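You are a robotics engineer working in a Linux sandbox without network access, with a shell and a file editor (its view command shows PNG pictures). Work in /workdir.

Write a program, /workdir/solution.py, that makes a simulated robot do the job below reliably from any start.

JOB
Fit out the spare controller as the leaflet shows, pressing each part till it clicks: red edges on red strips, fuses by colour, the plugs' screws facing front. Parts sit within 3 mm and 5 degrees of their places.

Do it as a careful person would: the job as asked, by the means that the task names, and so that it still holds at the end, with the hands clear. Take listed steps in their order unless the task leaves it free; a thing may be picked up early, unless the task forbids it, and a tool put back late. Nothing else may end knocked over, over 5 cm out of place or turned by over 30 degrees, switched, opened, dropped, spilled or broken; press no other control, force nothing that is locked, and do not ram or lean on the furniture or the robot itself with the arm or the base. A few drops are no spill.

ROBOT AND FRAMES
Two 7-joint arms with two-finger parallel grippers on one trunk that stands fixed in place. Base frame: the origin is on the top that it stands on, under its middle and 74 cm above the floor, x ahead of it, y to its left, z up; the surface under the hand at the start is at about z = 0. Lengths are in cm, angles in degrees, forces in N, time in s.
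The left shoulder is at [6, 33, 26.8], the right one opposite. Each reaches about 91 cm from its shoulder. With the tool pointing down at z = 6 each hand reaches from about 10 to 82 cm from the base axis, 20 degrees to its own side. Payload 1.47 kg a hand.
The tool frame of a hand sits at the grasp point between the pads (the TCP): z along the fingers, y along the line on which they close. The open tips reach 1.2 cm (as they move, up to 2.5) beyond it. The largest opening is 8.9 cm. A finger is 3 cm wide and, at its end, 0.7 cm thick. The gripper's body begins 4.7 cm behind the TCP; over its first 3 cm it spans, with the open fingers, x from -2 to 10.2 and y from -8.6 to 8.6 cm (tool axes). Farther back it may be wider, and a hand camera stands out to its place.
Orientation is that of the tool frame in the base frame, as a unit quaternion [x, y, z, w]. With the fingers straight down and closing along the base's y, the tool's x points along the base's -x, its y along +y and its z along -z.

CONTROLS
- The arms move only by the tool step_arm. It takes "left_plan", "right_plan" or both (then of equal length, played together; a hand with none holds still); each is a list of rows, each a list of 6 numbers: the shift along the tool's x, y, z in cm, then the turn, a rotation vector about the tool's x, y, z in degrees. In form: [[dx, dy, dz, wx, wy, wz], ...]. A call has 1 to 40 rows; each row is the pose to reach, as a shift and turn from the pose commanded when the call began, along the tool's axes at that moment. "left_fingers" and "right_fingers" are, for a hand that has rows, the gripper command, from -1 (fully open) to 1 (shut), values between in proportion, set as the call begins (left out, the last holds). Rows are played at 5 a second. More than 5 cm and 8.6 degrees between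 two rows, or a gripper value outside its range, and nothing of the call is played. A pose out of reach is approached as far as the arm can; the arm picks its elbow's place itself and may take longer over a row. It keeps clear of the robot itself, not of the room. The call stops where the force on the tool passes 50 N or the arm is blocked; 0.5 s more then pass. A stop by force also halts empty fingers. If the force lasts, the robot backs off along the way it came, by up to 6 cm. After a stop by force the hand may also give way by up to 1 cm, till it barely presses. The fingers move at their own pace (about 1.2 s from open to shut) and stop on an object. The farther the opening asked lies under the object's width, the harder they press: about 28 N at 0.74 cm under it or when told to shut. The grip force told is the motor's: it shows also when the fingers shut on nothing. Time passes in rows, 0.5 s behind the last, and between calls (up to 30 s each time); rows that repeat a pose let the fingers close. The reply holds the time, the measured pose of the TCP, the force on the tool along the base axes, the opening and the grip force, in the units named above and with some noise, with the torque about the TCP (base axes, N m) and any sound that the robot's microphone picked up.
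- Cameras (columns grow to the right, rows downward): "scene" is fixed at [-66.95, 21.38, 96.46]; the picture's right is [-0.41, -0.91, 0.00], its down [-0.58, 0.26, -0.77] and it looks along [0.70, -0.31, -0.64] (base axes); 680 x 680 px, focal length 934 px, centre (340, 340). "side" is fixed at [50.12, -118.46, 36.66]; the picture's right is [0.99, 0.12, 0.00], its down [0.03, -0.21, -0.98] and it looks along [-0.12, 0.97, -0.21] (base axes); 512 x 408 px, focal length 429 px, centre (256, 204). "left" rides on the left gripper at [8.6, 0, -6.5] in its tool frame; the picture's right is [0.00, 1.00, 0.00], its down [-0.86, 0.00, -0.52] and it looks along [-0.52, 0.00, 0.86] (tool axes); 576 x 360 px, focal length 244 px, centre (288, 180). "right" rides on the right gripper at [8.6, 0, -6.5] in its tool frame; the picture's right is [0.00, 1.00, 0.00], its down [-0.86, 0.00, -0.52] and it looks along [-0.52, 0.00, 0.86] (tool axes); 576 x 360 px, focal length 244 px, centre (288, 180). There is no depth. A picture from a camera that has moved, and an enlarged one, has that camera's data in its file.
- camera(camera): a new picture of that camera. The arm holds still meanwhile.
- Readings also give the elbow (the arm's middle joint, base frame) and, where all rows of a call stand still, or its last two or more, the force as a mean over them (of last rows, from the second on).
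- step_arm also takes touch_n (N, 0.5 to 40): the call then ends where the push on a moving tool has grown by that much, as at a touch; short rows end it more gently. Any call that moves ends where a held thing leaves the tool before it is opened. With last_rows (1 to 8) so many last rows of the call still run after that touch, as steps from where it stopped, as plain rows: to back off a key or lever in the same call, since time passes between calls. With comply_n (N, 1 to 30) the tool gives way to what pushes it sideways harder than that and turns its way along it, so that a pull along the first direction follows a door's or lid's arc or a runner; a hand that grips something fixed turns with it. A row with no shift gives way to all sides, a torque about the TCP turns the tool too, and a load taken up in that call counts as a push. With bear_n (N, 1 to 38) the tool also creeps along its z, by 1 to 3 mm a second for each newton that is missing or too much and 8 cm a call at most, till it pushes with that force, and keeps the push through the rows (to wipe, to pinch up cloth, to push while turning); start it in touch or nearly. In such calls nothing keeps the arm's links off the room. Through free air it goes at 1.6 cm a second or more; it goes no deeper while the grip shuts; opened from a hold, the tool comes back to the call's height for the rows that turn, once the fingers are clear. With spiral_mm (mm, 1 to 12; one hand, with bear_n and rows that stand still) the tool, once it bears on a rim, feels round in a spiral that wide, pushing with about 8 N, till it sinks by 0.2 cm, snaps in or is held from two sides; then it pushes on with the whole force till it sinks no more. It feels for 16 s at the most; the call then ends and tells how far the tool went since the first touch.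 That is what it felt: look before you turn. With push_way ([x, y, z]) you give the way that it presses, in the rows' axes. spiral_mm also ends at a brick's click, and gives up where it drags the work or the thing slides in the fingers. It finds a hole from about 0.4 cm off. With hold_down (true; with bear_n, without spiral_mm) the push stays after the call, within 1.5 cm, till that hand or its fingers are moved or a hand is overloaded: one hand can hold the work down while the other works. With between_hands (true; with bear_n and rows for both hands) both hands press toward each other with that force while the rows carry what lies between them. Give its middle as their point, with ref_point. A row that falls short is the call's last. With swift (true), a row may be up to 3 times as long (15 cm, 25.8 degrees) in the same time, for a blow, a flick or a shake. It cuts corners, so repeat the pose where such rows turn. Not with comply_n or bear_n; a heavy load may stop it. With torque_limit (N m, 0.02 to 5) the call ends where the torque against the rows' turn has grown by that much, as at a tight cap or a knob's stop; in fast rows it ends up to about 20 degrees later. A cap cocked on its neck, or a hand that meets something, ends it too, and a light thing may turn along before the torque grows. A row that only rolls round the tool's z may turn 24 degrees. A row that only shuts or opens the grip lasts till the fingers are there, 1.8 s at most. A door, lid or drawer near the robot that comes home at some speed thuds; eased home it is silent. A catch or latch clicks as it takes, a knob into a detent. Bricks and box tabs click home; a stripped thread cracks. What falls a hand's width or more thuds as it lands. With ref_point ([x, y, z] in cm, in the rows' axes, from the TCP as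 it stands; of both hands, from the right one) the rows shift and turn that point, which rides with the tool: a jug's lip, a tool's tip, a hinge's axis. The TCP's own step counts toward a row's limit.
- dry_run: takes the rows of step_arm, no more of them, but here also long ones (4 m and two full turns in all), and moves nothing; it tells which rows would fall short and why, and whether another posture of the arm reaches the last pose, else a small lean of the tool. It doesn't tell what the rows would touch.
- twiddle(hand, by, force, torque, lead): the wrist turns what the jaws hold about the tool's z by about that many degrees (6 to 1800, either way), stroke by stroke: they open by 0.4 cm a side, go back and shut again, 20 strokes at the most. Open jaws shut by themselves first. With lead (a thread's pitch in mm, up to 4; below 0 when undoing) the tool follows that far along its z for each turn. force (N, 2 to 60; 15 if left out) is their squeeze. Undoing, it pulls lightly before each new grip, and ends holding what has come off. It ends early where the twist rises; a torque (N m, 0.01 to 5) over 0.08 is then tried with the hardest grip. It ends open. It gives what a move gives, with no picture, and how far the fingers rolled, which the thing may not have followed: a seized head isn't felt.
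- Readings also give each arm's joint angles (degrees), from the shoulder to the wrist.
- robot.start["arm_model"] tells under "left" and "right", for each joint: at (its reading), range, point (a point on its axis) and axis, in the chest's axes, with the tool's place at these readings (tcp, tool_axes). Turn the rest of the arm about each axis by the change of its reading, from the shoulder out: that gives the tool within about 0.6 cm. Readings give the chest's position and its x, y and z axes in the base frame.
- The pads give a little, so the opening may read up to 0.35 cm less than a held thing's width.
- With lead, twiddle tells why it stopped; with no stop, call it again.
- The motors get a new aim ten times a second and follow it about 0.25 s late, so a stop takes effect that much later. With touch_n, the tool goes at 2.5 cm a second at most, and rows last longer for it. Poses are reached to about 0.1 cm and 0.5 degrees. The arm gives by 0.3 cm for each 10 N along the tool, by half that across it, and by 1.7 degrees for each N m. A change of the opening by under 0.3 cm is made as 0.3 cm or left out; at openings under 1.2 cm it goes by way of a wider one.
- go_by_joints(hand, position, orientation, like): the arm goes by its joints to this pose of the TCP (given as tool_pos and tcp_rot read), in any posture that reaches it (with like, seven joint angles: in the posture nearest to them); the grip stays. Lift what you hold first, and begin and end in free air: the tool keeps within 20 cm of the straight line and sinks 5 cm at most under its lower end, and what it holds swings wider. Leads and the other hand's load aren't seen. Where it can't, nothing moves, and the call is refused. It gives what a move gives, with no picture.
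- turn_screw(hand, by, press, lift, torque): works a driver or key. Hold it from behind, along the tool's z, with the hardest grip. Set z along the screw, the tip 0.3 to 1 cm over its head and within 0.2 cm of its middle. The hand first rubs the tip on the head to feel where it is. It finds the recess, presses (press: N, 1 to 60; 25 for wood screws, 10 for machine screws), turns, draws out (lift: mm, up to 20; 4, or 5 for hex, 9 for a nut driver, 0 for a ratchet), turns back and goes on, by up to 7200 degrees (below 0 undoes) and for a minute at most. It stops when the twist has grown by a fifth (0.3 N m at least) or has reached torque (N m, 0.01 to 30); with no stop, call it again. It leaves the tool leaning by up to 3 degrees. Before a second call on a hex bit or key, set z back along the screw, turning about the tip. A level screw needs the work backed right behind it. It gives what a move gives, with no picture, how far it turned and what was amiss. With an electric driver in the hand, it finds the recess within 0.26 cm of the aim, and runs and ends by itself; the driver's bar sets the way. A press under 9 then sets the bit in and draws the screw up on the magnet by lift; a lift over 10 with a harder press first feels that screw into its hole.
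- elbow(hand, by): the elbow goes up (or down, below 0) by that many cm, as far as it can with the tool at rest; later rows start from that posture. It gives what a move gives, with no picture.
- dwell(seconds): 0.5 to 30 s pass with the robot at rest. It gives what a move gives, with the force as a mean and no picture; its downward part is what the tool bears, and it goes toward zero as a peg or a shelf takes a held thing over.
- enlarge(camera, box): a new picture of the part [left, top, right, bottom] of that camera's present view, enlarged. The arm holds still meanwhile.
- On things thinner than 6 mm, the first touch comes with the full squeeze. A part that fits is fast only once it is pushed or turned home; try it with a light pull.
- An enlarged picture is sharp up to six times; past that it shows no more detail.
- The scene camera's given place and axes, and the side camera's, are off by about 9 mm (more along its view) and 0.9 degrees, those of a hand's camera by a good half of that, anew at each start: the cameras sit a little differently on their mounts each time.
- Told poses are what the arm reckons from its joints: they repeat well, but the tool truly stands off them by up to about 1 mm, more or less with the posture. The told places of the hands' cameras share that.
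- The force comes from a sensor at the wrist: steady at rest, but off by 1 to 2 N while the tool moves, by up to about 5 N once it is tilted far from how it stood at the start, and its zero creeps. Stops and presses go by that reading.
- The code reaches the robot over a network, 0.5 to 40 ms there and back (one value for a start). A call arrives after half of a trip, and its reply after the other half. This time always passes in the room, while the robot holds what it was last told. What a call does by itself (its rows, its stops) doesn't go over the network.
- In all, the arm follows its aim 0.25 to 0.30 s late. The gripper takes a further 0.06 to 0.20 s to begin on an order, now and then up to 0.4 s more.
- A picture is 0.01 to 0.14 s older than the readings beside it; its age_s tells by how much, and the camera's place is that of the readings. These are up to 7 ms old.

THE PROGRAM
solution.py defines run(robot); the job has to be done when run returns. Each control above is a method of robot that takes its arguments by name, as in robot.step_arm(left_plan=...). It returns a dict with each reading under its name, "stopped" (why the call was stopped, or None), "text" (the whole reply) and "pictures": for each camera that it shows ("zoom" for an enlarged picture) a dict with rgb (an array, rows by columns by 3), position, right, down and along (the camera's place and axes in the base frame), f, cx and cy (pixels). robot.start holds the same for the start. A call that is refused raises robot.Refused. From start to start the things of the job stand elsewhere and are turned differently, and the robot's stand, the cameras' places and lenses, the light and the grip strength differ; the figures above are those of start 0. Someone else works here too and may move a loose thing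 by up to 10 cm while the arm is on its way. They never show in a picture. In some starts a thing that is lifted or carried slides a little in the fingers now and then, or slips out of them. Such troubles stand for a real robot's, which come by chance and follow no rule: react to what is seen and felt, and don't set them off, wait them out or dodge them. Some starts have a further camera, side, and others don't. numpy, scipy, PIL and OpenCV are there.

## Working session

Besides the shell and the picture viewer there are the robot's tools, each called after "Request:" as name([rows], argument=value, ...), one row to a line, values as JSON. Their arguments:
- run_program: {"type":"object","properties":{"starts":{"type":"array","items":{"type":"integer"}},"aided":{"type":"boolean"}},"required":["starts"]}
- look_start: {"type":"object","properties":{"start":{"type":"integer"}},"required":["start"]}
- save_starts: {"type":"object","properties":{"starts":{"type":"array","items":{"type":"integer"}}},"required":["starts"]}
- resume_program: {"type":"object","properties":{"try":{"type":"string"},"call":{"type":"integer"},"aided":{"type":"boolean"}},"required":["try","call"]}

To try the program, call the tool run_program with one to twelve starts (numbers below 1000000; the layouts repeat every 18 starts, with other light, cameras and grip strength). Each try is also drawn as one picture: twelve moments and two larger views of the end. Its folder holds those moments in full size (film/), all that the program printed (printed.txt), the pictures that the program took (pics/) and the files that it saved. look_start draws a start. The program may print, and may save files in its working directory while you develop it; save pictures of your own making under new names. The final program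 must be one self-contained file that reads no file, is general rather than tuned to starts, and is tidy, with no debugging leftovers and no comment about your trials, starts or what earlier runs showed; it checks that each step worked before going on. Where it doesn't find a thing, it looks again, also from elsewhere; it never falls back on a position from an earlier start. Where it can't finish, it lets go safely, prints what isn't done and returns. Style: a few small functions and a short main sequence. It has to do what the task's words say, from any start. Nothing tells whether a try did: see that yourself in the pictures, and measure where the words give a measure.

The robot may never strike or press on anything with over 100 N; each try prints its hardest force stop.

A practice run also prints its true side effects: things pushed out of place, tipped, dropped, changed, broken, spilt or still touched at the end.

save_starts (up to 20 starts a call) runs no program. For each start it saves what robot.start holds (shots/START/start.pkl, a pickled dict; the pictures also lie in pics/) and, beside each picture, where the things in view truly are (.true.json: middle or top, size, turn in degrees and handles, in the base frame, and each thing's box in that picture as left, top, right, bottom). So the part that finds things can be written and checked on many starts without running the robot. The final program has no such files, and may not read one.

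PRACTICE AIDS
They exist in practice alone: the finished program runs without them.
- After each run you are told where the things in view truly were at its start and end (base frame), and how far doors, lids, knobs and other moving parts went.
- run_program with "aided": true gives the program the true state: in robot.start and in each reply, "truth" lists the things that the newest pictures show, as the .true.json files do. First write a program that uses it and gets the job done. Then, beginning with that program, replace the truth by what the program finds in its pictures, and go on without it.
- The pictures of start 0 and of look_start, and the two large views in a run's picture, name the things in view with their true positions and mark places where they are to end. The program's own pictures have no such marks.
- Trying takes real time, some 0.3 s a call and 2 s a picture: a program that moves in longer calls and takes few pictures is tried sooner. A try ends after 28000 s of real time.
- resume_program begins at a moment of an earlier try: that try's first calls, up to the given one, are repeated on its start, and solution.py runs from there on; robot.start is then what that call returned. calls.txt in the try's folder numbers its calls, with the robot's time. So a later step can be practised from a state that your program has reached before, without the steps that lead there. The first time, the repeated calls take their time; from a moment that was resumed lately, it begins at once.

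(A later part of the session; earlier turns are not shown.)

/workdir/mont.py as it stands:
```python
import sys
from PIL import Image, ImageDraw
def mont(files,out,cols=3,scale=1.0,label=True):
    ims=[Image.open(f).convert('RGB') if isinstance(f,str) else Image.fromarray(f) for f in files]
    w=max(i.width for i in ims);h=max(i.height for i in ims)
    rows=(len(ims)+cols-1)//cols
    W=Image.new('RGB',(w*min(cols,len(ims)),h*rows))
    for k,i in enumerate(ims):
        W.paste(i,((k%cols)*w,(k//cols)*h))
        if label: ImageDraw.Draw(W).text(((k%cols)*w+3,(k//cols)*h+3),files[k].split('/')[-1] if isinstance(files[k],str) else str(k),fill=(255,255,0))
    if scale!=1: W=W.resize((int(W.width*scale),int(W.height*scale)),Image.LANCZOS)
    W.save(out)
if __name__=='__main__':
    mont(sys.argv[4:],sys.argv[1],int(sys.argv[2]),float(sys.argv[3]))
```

View /workdir/v/a.png

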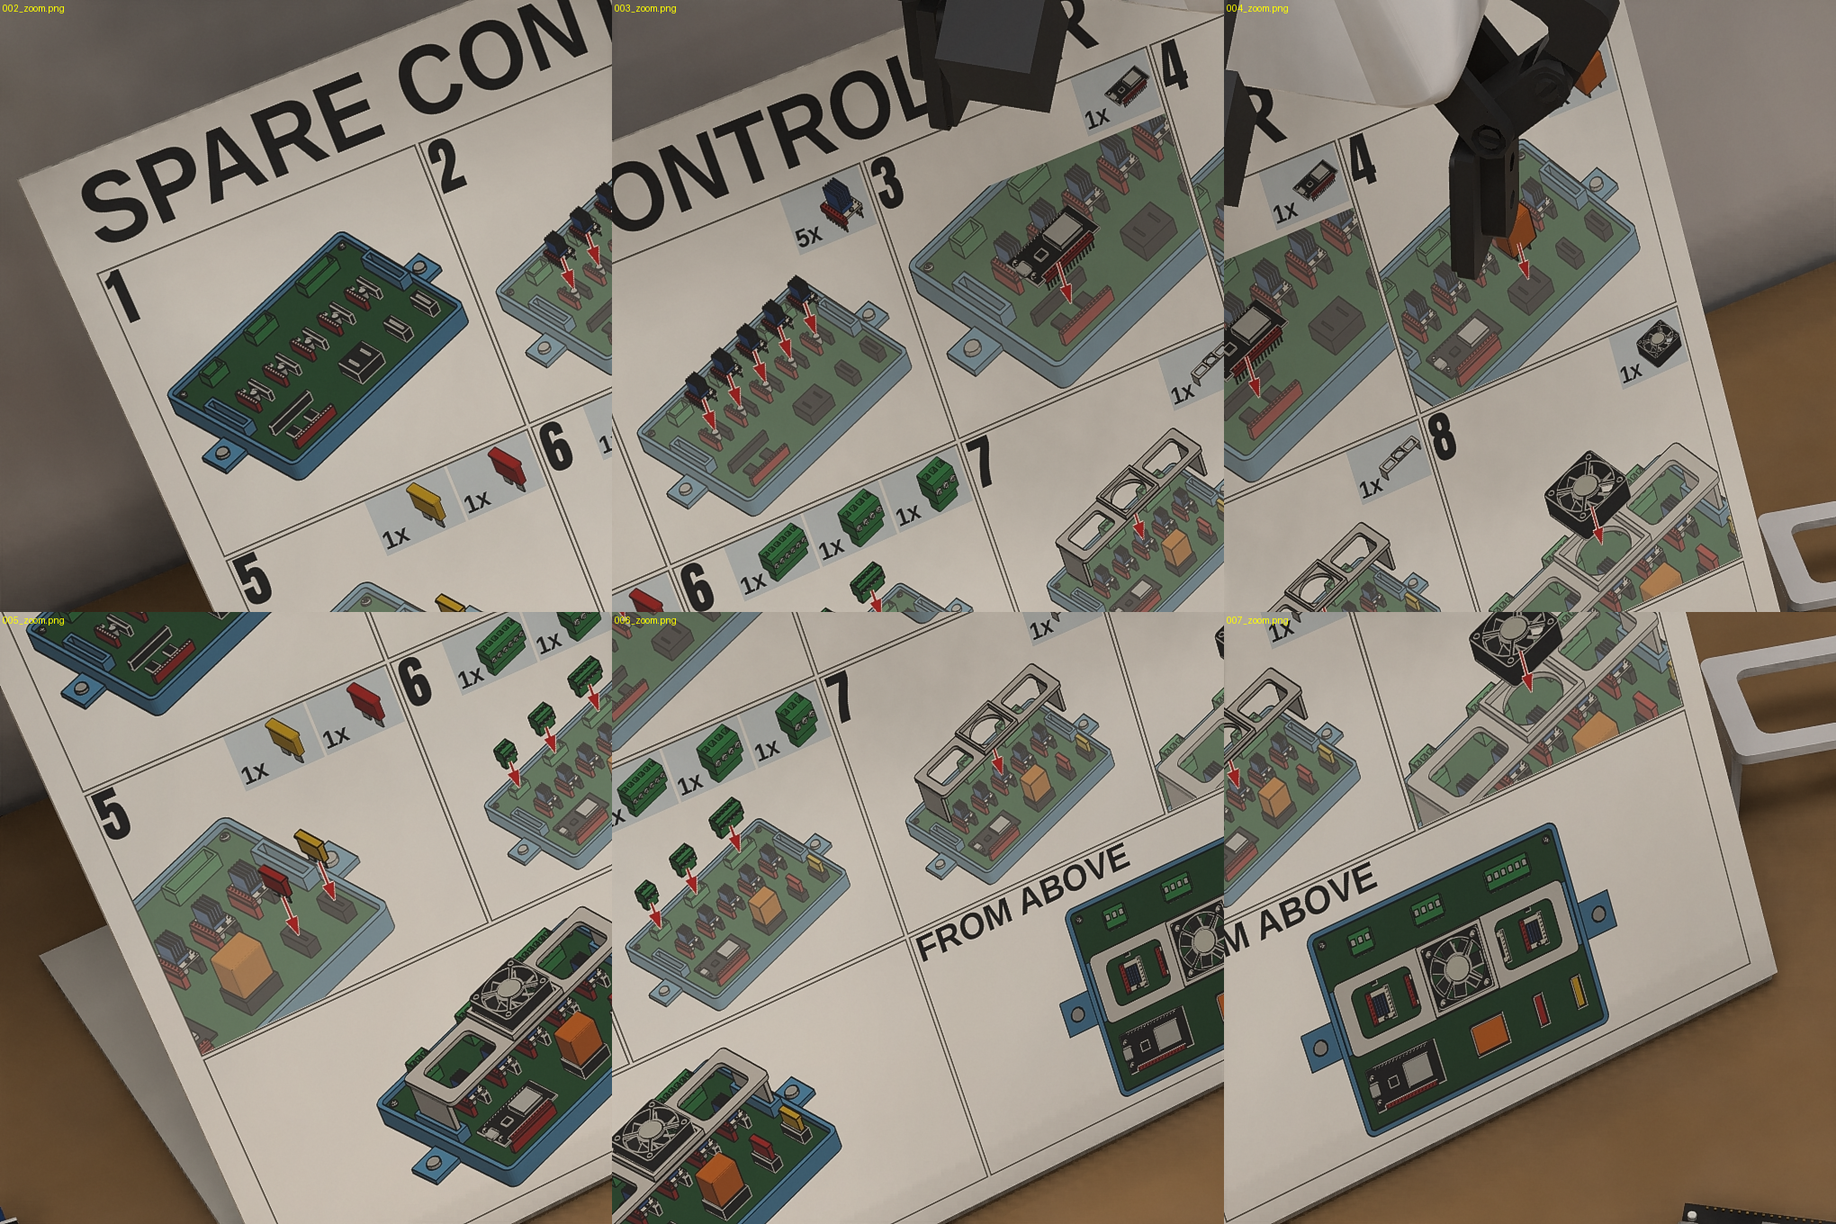

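View /workdir/v/b.png

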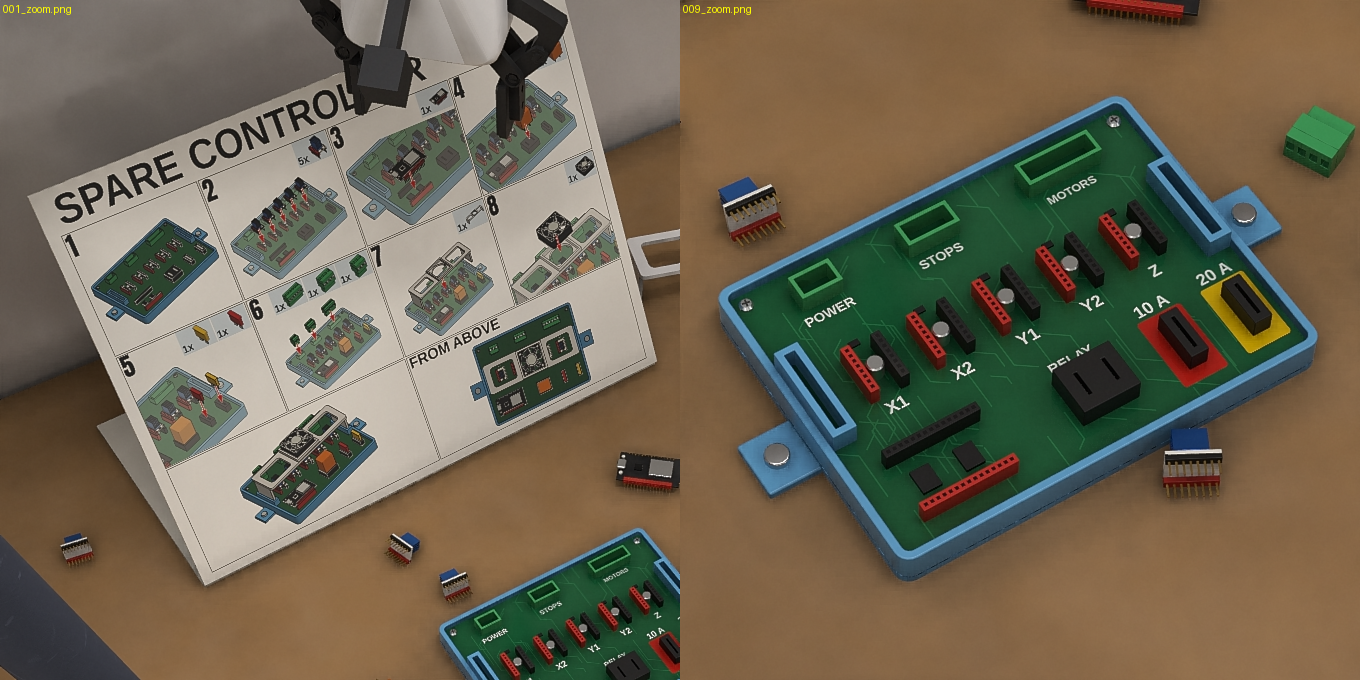

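```bash
cd /workdir; cat > lib.py <<'E'
import numpy as np, pickle, cv2
from scipy.spatial.transform import Rotation as Rot
def T(R=np.eye(3),p=(0,0,0)):
    M=np.eye(4);M[:3,:3]=R;M[:3,3]=p;return M
def Rz(a): return Rot.from_euler('z',a,degrees=True).as_matrix()
def Ry(a): return Rot.from_euler('y',a,degrees=True).as_matrix()
def Rx(a): return Rot.from_euler('x',a,degrees=True).as_matrix()
inv=np.linalg.inv
DOWN=np.diag([-1.,1,-1])
CAM=T(np.array([[0,1,0],[-.8563,0,-.5165],[-.5165,0,.8563]]).T,(8.63,0,-6.5))
def down(p,yaw=0,tilt=0): return T(Rz(yaw)@DOWN@Ry(tilt),p)
class Dev:
    def __init__(s,robot):
        s.r=robot;s.st=dict(robot.start);s.shots=[];s.log=open('dbg.txt','w')
    def P(s,*a): print(*a,file=s.log,flush=True)
    def up(s,r):
        s.st.update(r);return r
    def pose(s,h): return T(Rot.from_quat(s.st[h+'_tcp_rot']).as_matrix(),s.st[h+'_tool_pos'])
    def move(s,h,G,v=4.0,w=8.0,fing=None,hold=0,**k):
        while True:
            D=inv(s.pose(h))@G;rv=Rot.from_matrix(D[:3,:3]).as_rotvec(degrees=True);d=D[:3,3]
            n=max(1,int(np.ceil(max(np.linalg.norm(d)/v,np.linalg.norm(rv)/w))))
            rows=[list(map(float,np.r_[d,rv]*(i+1)/n)) for i in range(n)]
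            rows+= [rows[-1]]*hold
            a={h+'_plan':rows[:40]}
            if fing is not None:a[h+'_fingers']=fing
            r=s.up(s.r.step_arm(**a,**k))
            if r['stopped']: s.P('STOP',r['stopped'])
            if n<=40 or r['stopped']:
                e=np.linalg.norm(s.pose(h)[:3,3]-G[:3,3])
                if e>0.3: s.P('short',e,r['text'][-400:])
                return r
    def grip(s,h,f,n=2):
        return s.up(s.r.step_arm(**{h+'_plan':[[0]*6]*n,h+'_fingers':f}))
    def jump(s,h,G,like=None):
        k={} if like is None else {'like':list(map(float,like))}
        return s.up(s.r.go_by_joints(hand=h,position=G[:3,3].tolist(),orientation=Rot.from_matrix(G[:3,:3]).as_quat().tolist(),**k))
    def shot(s,cam,tag,at=None,zoom=1,box=None):
        if zoom==1 and box is None: p=s.r.camera(camera=cam)['pictures'][cam]
        else:
            if box is None:
                c=inv(s.pose(cam)@CAM)@np.r_[at,1];u=288+243.5*c[0]/c[2];v=180+243.5*c[1]/c[2]
                w,h=288/zoom,180/zoom;u=np.clip(u,w,576-w);v=np.clip(v,h,360-h)
                box=[int(round(x)) for x in (u-w,v-h,u+w,v+h)]
            p=s.r.enlarge(camera=cam,box=box)['pictures']['zoom']
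        p=dict(p,tag=tag,cam=cam,read={k:v for k,v in s.st.items() if k not in('pictures','text','truth','arm_model')})
        s.shots.append(p);return p
    def save(s): pickle.dump(s.shots,open('shots.pkl','wb'))
def view(at,dist,yaw,elev):
    """tool pose whose camera looks at `at` from dist; elev 90 = straight down; tool vertical at elev 59"""
    R=Rz(yaw)@DOWN@Ry(elev-58.9)
    if (R@CAM[:3,2])[2]>-np.sin(np.radians(elev))+0.01 or (R@CAM[:3,2])[2]<-np.sin(np.radians(elev))-0.01: R=Rz(yaw)@DOWN@Ry(58.9-elev)
    c=np.array(at)-dist*(R@CAM[:3,2])
    return T(R,c-R@CAM[:3,3])
E
cat > solution.py <<'E'
import sys; sys.path.insert(0,'/workdir')
from lib import *
def run(robot):
    d=Dev(robot)
    try:
        d.move('left',down([35,35,35],0))
        d.shot('left','fing_open')
        d.shot('left','fing_open',box=[100,180,244,270]);d.shot('left','fing_open',box=[340,180,484,270])
        for f in (-0.5,0,0.25,0.5,0.75,1):
            d.grip('left',f,4); d.P(f,d.st['left_opening'],d.st['left_finger_force'],d.st['time']); d.shot('left','fing%g'%f,box=[192,200,384,320])
        B=np.array([28.5,-13.5,1.0])
        d.move('right',down([35,-20,30],30))
        for yaw,el,dist in [(47,88,24),(47,60,22),(100,60,22),(0,60,22),(-45,70,22),(-90,60,22)]:
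            d.move('right',view(B,dist,yaw,el)); d.P(yaw,d.st['right_tool_pos'],d.st['right_joint angles'],d.st['time'])
            d.shot('right','board%d_%d'%(yaw,el))
        d.shot('scene','s');d.shot('side','s')
    finally: d.save()
E
python3 -c "
from lib import *
for e in (88,60,40): G=view([28,-13,1],22,0,e); print(G.round(2),(G@CAM).round(2))"
```

```text
[[ -0.87   0.    -0.49  31.61]
 [  0.     1.     0.   -13.  ]
 [  0.49   0.    -0.87  13.11]
 [  0.     0.     0.     1.  ]] [[  0.     1.     0.03  27.23]
 [  1.     0.     0.   -13.  ]
 [  0.     0.03  -1.    22.99]
 [  0.     0.     0.     1.  ]]
[[-1.000e+00  0.000e+00 -2.000e-02  2.550e+01]
 [ 0.000e+00  1.000e+00  0.000e+00 -1.300e+01]
 [ 2.000e-02  0.000e+00 -1.000e+00  1.339e+01]
 [ 0.000e+00  0.000e+00  0.000e+00  1.000e+00]] [[  0.     0.87   0.5   17.  ]
 [  1.     0.     0.   -13.  ]
 [  0.     0.5   -0.87  20.05]
 [  0.     0.     0.     1.  ]]
[[ -0.95   0.     0.32  21.42]
 [  0.     1.     0.   -13.  ]
 [ -0.32   0.    -0.95  11.79]
 [  0.     0.     0.     1.  ]] [[  0.     0.64   0.77  11.15]
 [  1.     0.     0.   -13.  ]
 [  0.     0.77  -0.64  15.14]
 [  0.     0.     0.     1.  ]]
```

Request:
run_program(starts=[2], aided=true)

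```text
start 2: the program ran to its end; ended at 27 s after 31 calls; force stops 0; side effects: none; picture: runs/004_start2/film.png
truly, at the start (base frame, cm): stepper driver middle [28.8, -2.8, 0.7], turned 42.0 degrees; stepper driver middle [25.4, 26.1, 0.7], turned 37.0 degrees; stepper driver middle [31.3, 1.9, 0.7], turned -27.0 degrees; stepper driver middle [1.8, -19.0, 0.7], turned -169.0 degrees; stepper driver middle [21.7, -21.1, 0.8], turned 16.0 degrees; processor board middle [43.1, -14.9, 0.7], turned -86.0 degrees; relay middle [17.6, -0.8, 0.9], turned -29.0 degrees; red fuse middle [52.3, -44.4, 0.2], turned 108.0 degrees; yellow fuse middle [56.0, -29.9, 1.4], turned -41.0 degrees; small terminal plug middle [48.1, -23.5, 1.1], turned -66.0 degrees; medium terminal plug middle [37.2, -23.2, 0.7], turned -110.0 degrees; large terminal plug middle [32.9, -27.7, 1.1], turned -43.0 degrees; fan bridge middle [67.1, -16.7, 2.2], turned 118.0 degrees; fan middle [29.0, -42.8, 0.8], turned -40.0 degrees; controller leaflet middle [46.3, 8.1, 13.3], turned -43.0 degrees; fuse holder middle [57.5, -31.3, 0.6], turned -41.0 degrees
truly, at the end (base frame, cm): stepper driver middle [28.8, -2.8, 0.7], turned 42.0 degrees; stepper driver middle [25.4, 26.1, 0.7], turned 37.0 degrees; stepper driver middle [31.3, 1.9, 0.7], turned -27.0 degrees; stepper driver middle [1.8, -19.0, 0.7], turned -169.0 degrees; stepper driver middle [21.7, -21.1, 0.8], turned 16.0 degrees; processor board middle [43.1, -14.9, 0.7], turned -86.0 degrees; relay middle [17.6, -0.8, 0.9], turned -29.0 degrees; red fuse middle [52.3, -44.4, 0.2], turned 108.0 degrees; yellow fuse middle [56.0, -29.9, 1.4], turned -41.0 degrees; small terminal plug middle [48.1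, -23.5, 1.1], turned -66.0 degrees; medium terminal plug middle [37.2, -23.2, 0.7], turned -110.0 degrees; large terminal plug middle [32.9, -27.7, 1.1], turned -43.0 degrees; fan bridge middle [67.1, -16.7, 2.2], turned 118.0 degrees; fan middle [29.0, -42.8, 0.8], turned -40.0 degrees; controller leaflet middle [46.3, 8.1, 13.3], turned -43.0 degrees; fuse holder middle [57.5, -31.3, 0.6], turned -41.0 degrees
```

```bash
cd /workdir; cat runs/004*/dbg.txt | cut -c1-500; ls runs/004*/pics/*.png | tr '\n' ' '; python3 mont.py v/a.png 3 1 $(ls runs/004*/pics/*.png | tail -n +5 | head -15)
```

```text
short 0.8655634003353002 
right_wrist_force: [0.1, 0.2, -0.1]
right_wrist_torque: [-0.02, 0.01, -0.01]
right_opening: 8.89
right_finger_force: 0.0
right_joint angles: [102.9, -29.9, -85.3, 101.1, -30.0, 82.6, -157.4]
right_elbow: [14.3, -45.72, 52.4]
left joints allow a turn about the tool's z of: [80.0, -360.0]
chest position: [-0.0, 0.0, 26.8]
chest axes: [[1.0, 0.0, 0.0001], [0.0, 1.0, 0.0003], [-0.0001, -0.0003, 1.0]]
-0.5 6.69 1.3 4.2
0 4.49 0.1 6.0
0.25 3.37 0.0 7.8
0.5 2.29 0.0 9.6
0.75 1.08 0.1 11.3
1 0.0 23.4 12.9
47 [30.9, -10.91, 15.09] [149.6, -14.6, -103.6, 124.5, -12.8, 82.4, -172.3] 16.5
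47 [26.76, -15.34, 13.38] [88.6, -46.5, -49.2, 160.1, -38.4, 61.6, -156.0] 17.9
100 [28.78, -15.78, 13.41] [132.7, -116.1, -60.2, 151.1, -76.7, 127.9, -175.6] 19.9
0 [26.0, -13.53, 13.42] [122.8, -88.0, -65.4, 154.3, -66.1, 98.9, -80.6] 23.1
-45 [28.31, -13.32, 13.59] [114.7, -87.9, -69.7, 151.2, -62.8, 90.1, -46.8] 24.9
-90 [28.47, -10.92, 13.43] [121.1, -71.9, -68.4, 150.4, -62.7, 83.2, 3.8] 26.6
runs/004_start2/pics/000_left.png runs/004_start2/pics/000_right.png runs/004_start2/pics/000_scene.png runs/004_start2/pics/000_side.png runs/004_start2/pics/002_left.png runs/004_start2/pics/003_zoom.png runs/004_start2/pics/004_zoom.png runs/004_start2/pics/006_zoom.png runs/004_start2/pics/009_zoom.png runs/004_start2/pics/011_zoom.png runs/004_start2/pics/013_zoom.png runs/004_start2/pics/016_zoom.png runs/004_start2/pics/018_zoom.png runs/004_start2/pics/022_right.png runs/004_start2/pics/024_right.png runs/004_start2/pics/026_right.png runs/004_start2/pics/029_right.png runs/004_start2/pics/031_right.png runs/004_start2/pics/033_right.png runs/004_start2/pics/034_scene.png runs/004_start2/pics/035_side.png 
```

View /workdir/v/a.png

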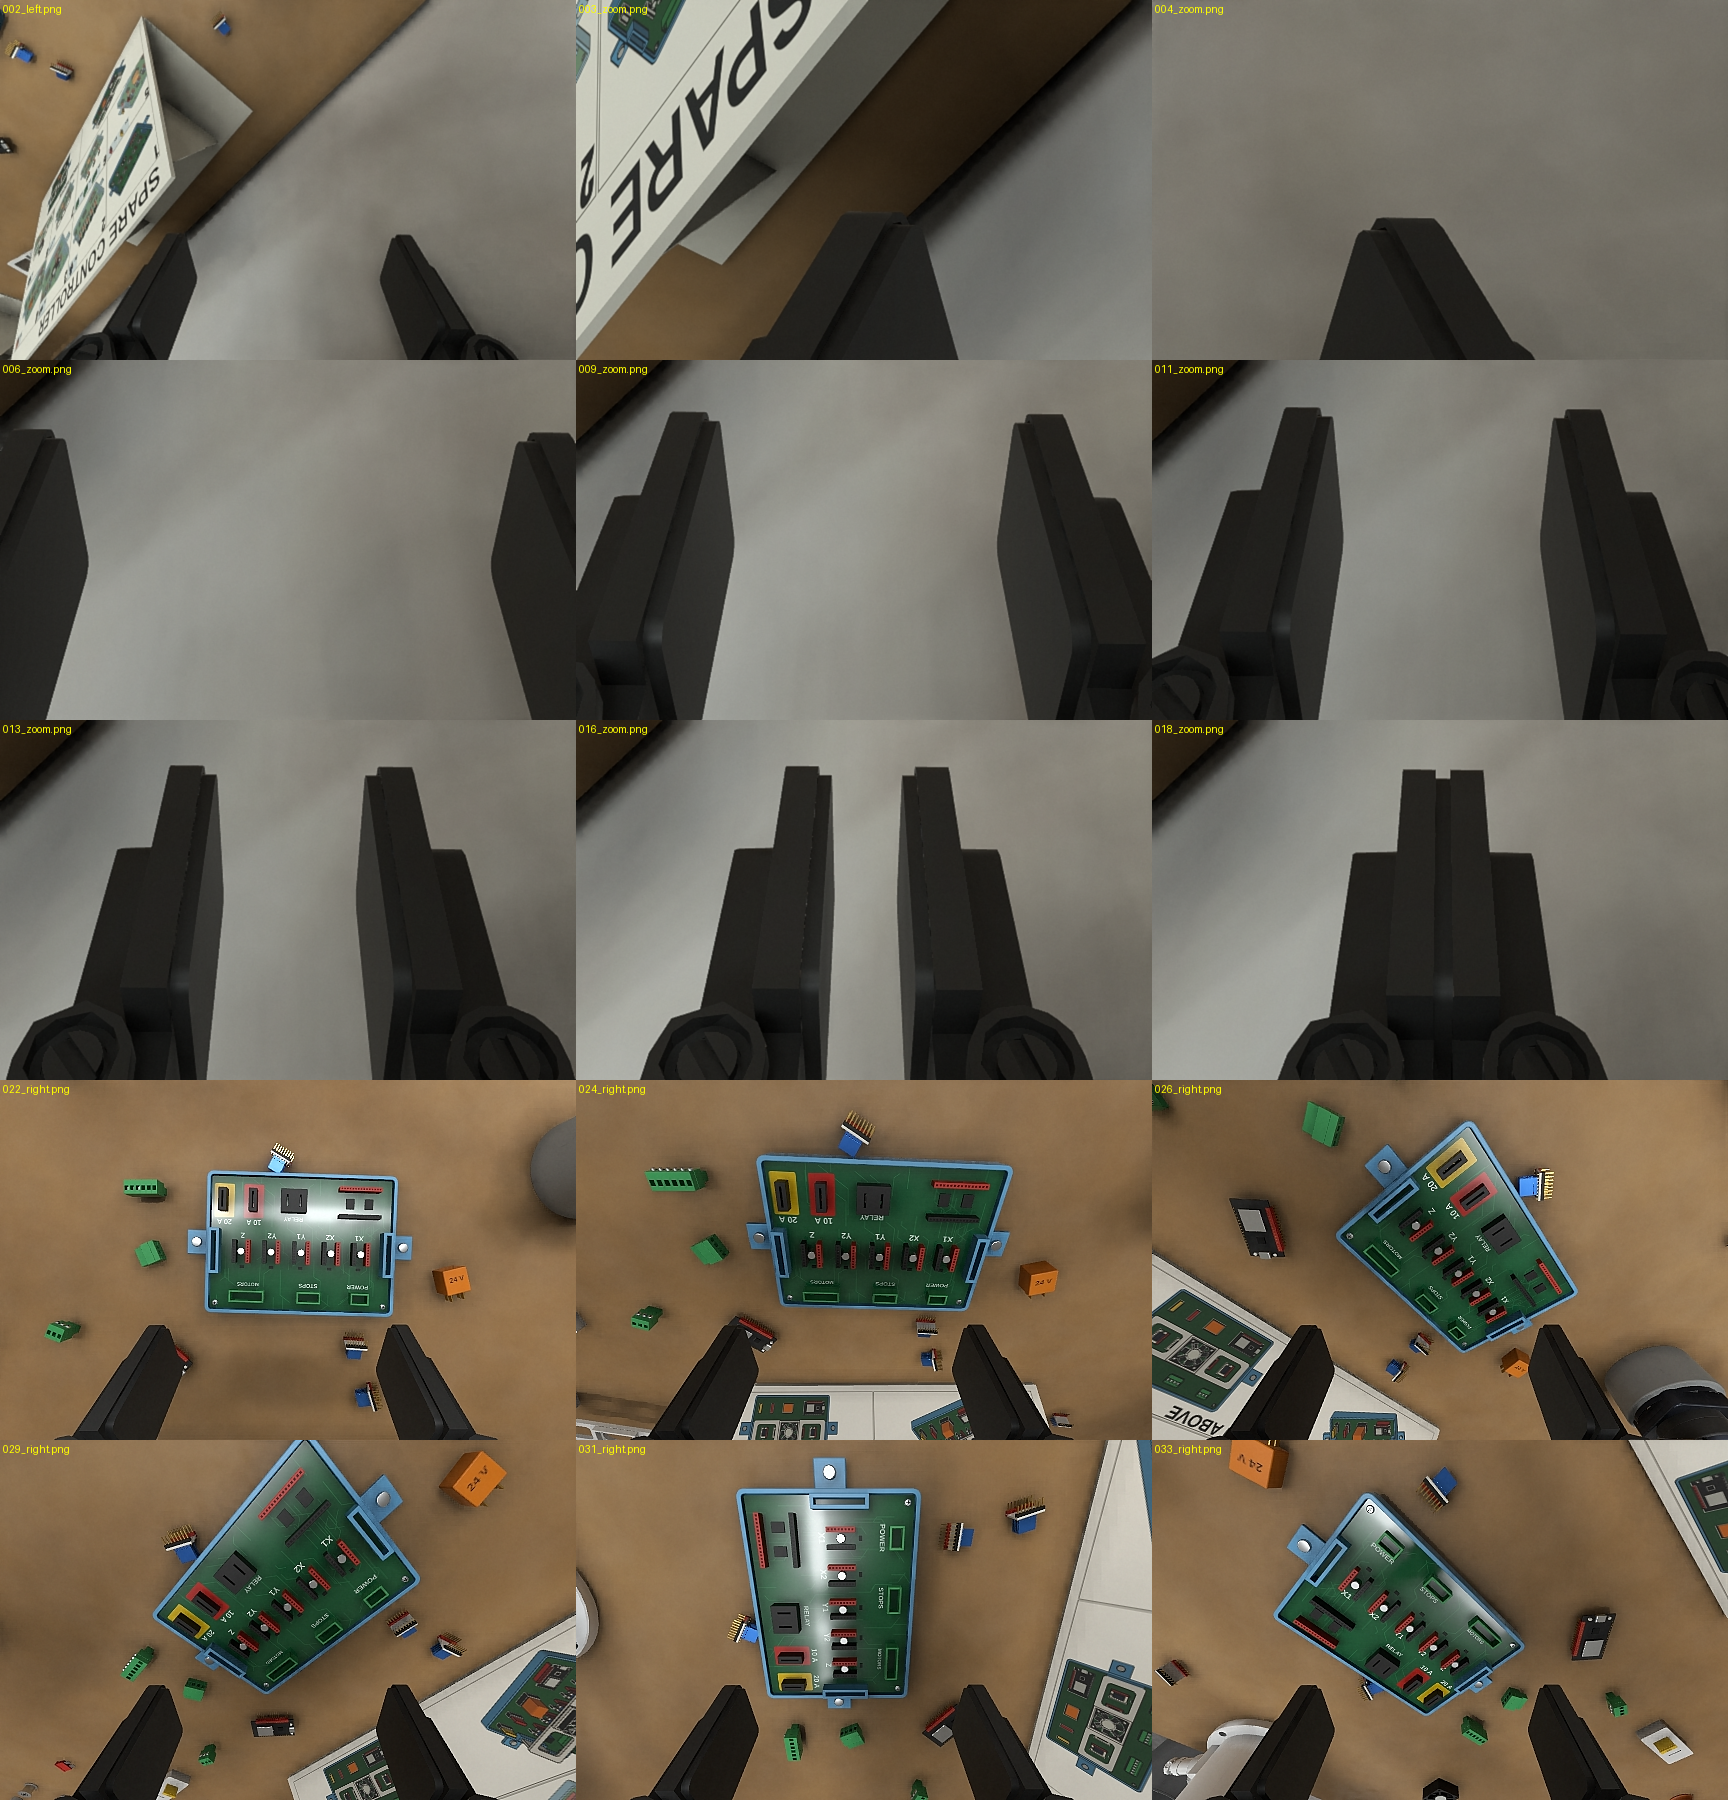

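```bash
cd /workdir; cat > solution.py <<'E'
import sys; sys.path.insert(0,'/workdir')
from lib import *
def run(robot):
    d=Dev(robot)
    tr=robot.start['truth']
    try:
        d.move('left',down([20,25,35],0))
        B=np.array([28.5,-13.5,1.0])
        d.move('right',down([35,-20,30],30))
        ex=Rz(-43)@[1,0,0];ey=Rz(-43)@[0,1,0]
        for yaw,el,dist in [(47,85,20),(47,50,20),(110,58,19),(-43,80,20),(-43,50,20),(-110,58,19)]:
            d.move('right',view(B,dist,yaw,el),hold=2); d.P(yaw,d.st['right_tool_pos'],d.st['right_joint angles'],d.st['time'])
            d.shot('right','board')
            for a in (-5.5,0,5.5):
                for b in (-3,3):
                    d.shot('right','boardz',B+a*ex+b*ey,3)
        for name,c,dist,zoom,views in [('drv',(28.8,-2.8,.7),17,6,[(-48,88),(-48,45),(-100,50),(0,50),(42,45),(90,50)]),
                  ('relay',(17.6,-.8,.9),19,5,[(61,60),(0,88),(-29,55),(-100,60)]),
                  ('cpu',(43.1,-14.9,.7),18,3.5,[(-86,88),(-86,50),(4,45),(60,55)]),
                  ('med',(37.2,-23.2,.7),17,6,[(70,88),(70,45),(-20,45),(-110,45)]),
                  ('large',(32.9,-27.7,1.1),17,5,[(-133,45),(-43,88),(-43,50),(47,45)]),
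                  ('small',(48.1,-23.5,1.1),17,6,[(24,45),(-66,88),(-66,45),(-140,50)]),
                  ('yel',(56,-29.9,1.4),17,4,[(-131,50),(-41,50),(-41,88),(49,50)]),
                  ('red',(52.3,-44.4,.2),16,6,[(18,88),(18,45),(-72,45),(-140,50)]),
                  ('fan',(29,-42.8,.8),18,3.5,[(-40,88),(-40,50),(-130,50)]),
                  ('bridge',(67.1,-16.7,2.2),24,1.7,[(-62,60),(-10,85),(28,60),(28,85)])]:
            for yaw,el in views:
                G=view(c,dist,yaw,el)
                d.move('right',G,hold=2); d.P(name,yaw,d.st['right_tool_pos'],d.st['right_joint angles'],d.st['time'])
                d.shot('right',name,c,zoom)
    finally: d.save()
E
```

```text
(no output)
```

Request:
run_program(starts=[2], aided=true)

```text
start 2: the program ran to its end; ended at 126 s after 132 calls; force stops 0; side effects: none; picture: runs/005_start2/film.png
truly, at the start (base frame, cm): stepper driver middle [28.8, -2.8, 0.7], turned 42.0 degrees; stepper driver middle [25.4, 26.1, 0.7], turned 37.0 degrees; stepper driver middle [31.3, 1.9, 0.7], turned -27.0 degrees; stepper driver middle [1.8, -19.0, 0.7], turned -169.0 degrees; stepper driver middle [21.7, -21.1, 0.8], turned 16.0 degrees; processor board middle [43.1, -14.9, 0.7], turned -86.0 degrees; relay middle [17.6, -0.8, 0.9], turned -29.0 degrees; red fuse middle [52.3, -44.4, 0.2], turned 108.0 degrees; yellow fuse middle [56.0, -29.9, 1.4], turned -41.0 degrees; small terminal plug middle [48.1, -23.5, 1.1], turned -66.0 degrees; medium terminal plug middle [37.2, -23.2, 0.7], turned -110.0 degrees; large terminal plug middle [32.9, -27.7, 1.1], turned -43.0 degrees; fan bridge middle [67.1, -16.7, 2.2], turned 118.0 degrees; fan middle [29.0, -42.8, 0.8], turned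 -40.0 degrees; controller leaflet middle [46.3, 8.1, 13.3], turned -43.0 degrees; fuse holder middle [57.5, -31.3, 0.6], turned -41.0 degrees
truly, at the end (base frame, cm): stepper driver middle [28.8, -2.8, 0.7], turned 42.0 degrees; stepper driver middle [25.4, 26.1, 0.7], turned 37.0 degrees; stepper driver middle [31.3, 1.9, 0.7], turned -27.0 degrees; stepper driver middle [1.8, -19.0, 0.7], turned -169.0 degrees; stepper driver middle [21.7, -21.1, 0.8], turned 16.0 degrees; processor board middle [43.1, -14.9, 0.7], turned -86.0 degrees; relay middle [17.6, -0.8, 0.9], turned -29.0 degrees; red fuse middle [52.3, -44.4, 0.2], turned 108.0 degrees; yellow fuse middle [56.0, -29.9, 1.4], turned -41.0 degrees; small terminal plug middle [48.1, -23.5, 1.1], turned -66.0 degrees; medium terminal plug middle [37.2, -23.2, 0.7], turned -110.0 degrees; large terminal plug middle [32.9, -27.7, 1.1], turned -43.0 degrees; fan bridge middle [67.1, -16.7, 2.2], turned 118.0 degrees; fan middle [29.0, -42.8, 0.8], turned -40.0 degrees; fuse holder middle [57.5, -31.3, 0.6], turned -41.0 degrees; controller leaflet middle [46.3, 8.1, 13.3], turned -43.0 degrees
```

```bash
cd /workdir; grep -E "short|STOP" runs/005*/dbg.txt | cut -c1-200; python3 -c "
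import pickle;from mont import mont
S=pickle.load(open('runs/005_start2/shots.pkl','rb'));print(len(S))
mont([p['rgb'] for p in S if p['tag'] in('drv','relay','cpu')][:12],'v/a.png',3)
"
```

```text
short 0.8762431148106147  -115.5, -67.7, 156.4, -81.8, 119.6, -175.3]
right hand out of reach, approached as far as the arm can: row 7 (row 7: joint 2, 7 at its end (1 is at the shoulder); short by 0.5 cm and 9.0 degrees)
short 1.9451618427110222  -115.7, -72.8, 149.3, -89.7, 120.1, -175.4]
right hand out of reach, approached as far as the arm can: row 5 (row 5: joint 2, 7 at its end (1 is at the shoulder); short by 0.9 cm and 6.0 degrees)
short 2.205646529833922 .5, -75.2, -95.8, 29.8, -64.5, 111.0, -121.1]
right hand out of reach, approached as far as the arm can: row 6 (row 6: joint 1 at its end (1 is at the shoulder); short by 0.9 cm and 7.0 degrees)
short 2.8221275955889737 4, -74.6, -92.5, 37.5, -76.9, 115.5, -173.8]
right hand out of reach, approached as far as the arm can: row 3 (row 3: joint 1, 7 at its end (1 is at the shoulder); short by 1.2 cm and 5.0 degrees)
83
```

View /workdir/v/a.png

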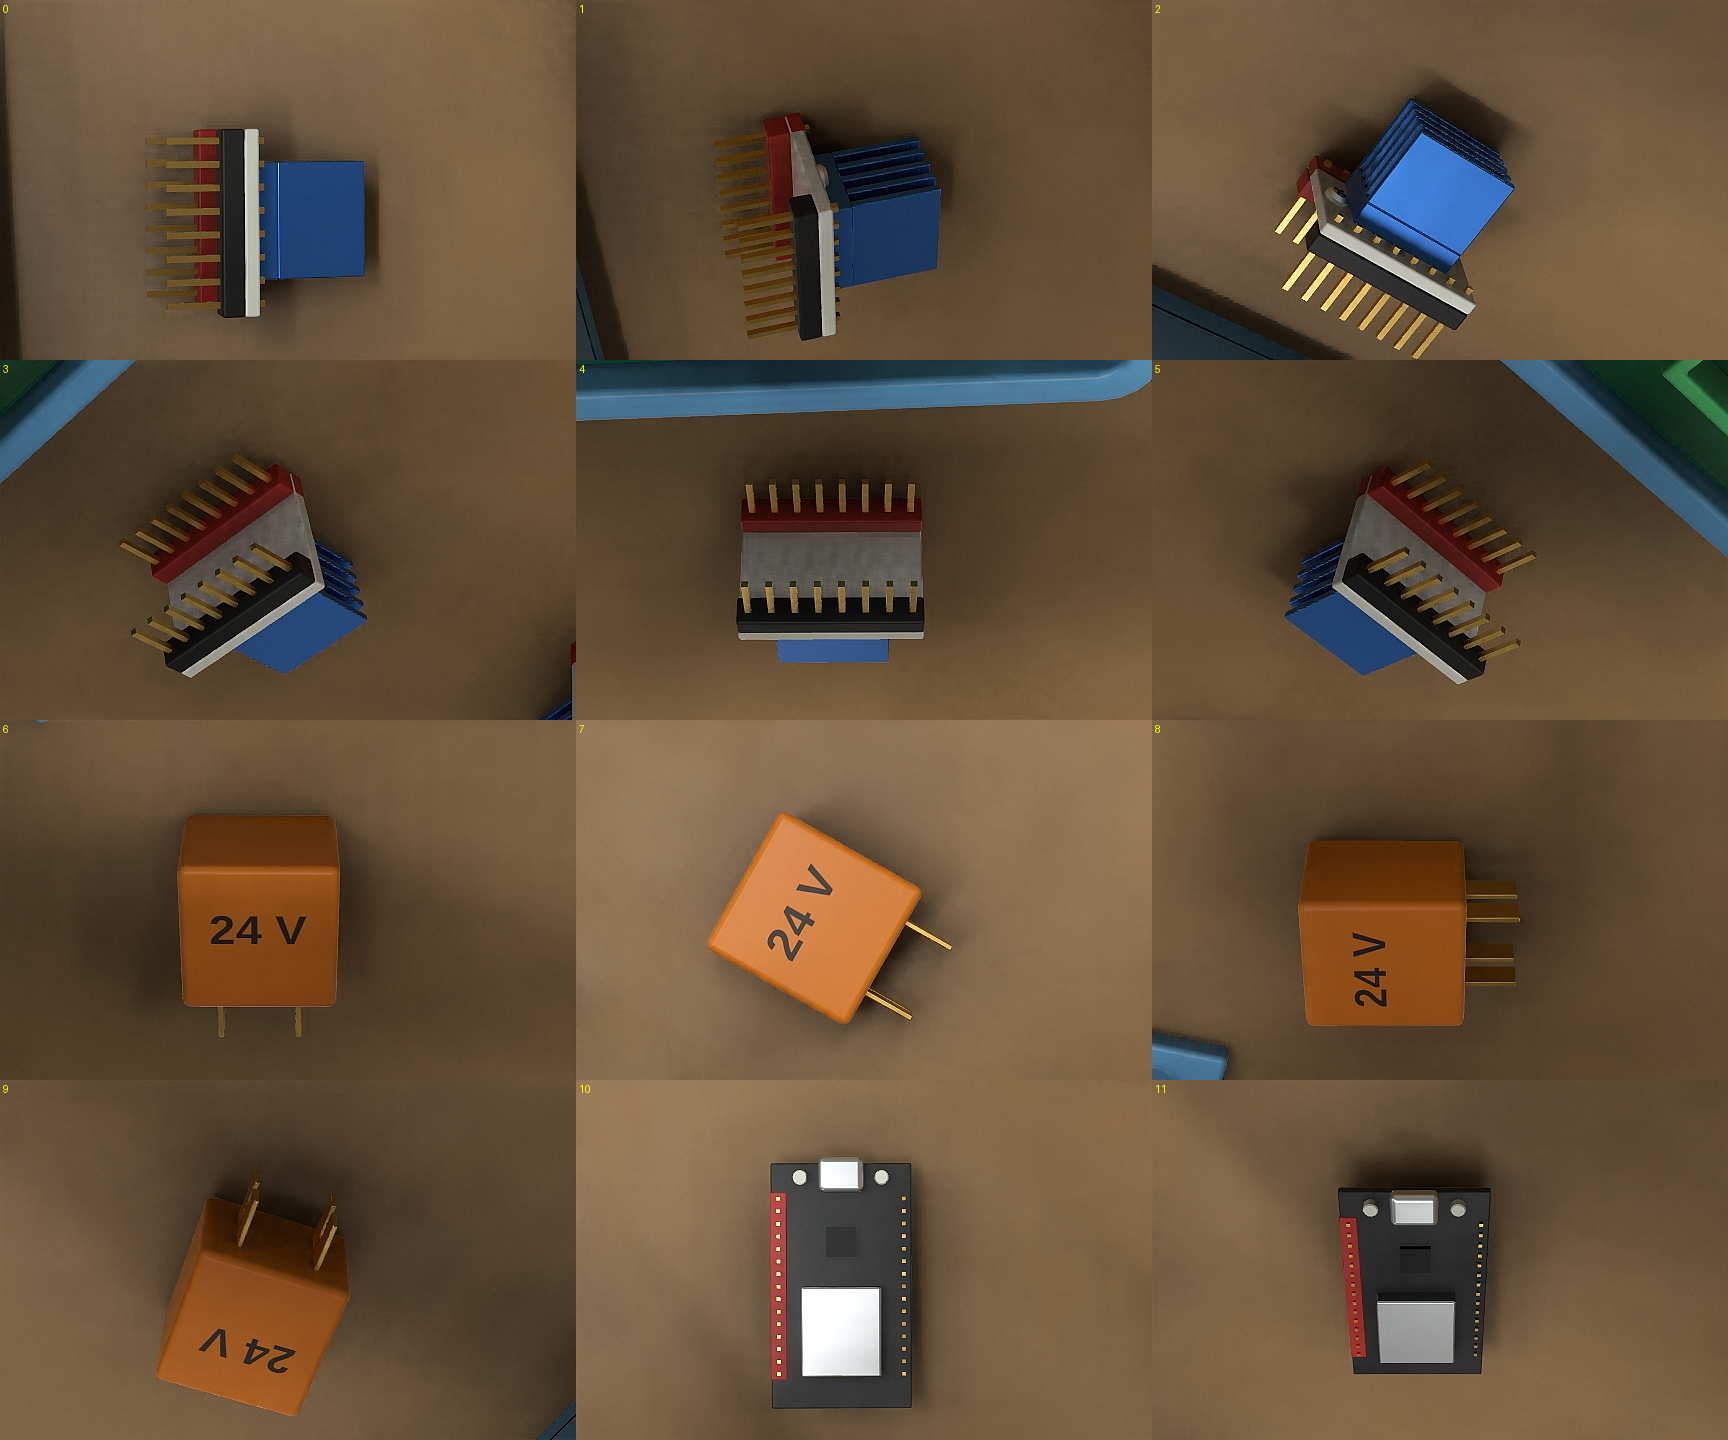

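```bash
cd /workdir; python3 -c "
import pickle;from mont import mont
S=pickle.load(open('runs/005_start2/shots.pkl','rb'));print([(i,p['tag']) for i,p in enumerate(S) if i>=42])
mont([p['rgb'][:,108:468] for p in S[54:79]],'v/a.png',5)
mont([p['rgb'] for p in S[79:83]+S[1:7]+S[8:10]],'v/b.png',3)
"
```

```text
[(42, 'drv'), (43, 'drv'), (44, 'drv'), (45, 'drv'), (46, 'drv'), (47, 'drv'), (48, 'relay'), (49, 'relay'), (50, 'relay'), (51, 'relay'), (52, 'cpu'), (53, 'cpu'), (54, 'cpu'), (55, 'cpu'), (56, 'med'), (57, 'med'), (58, 'med'), (59, 'med'), (60, 'large'), (61, 'large'), (62, 'large'), (63, 'large'), (64, 'small'), (65, 'small'), (66, 'small'), (67, 'small'), (68, 'yel'), (69, 'yel'), (70, 'yel'), (71, 'yel'), (72, 'red'), (73, 'red'), (74, 'red'), (75, 'red'), (76, 'fan'), (77, 'fan'), (78, 'fan'), (79, 'bridge'), (80, 'bridge'), (81, 'bridge'), (82, 'bridge')]
```

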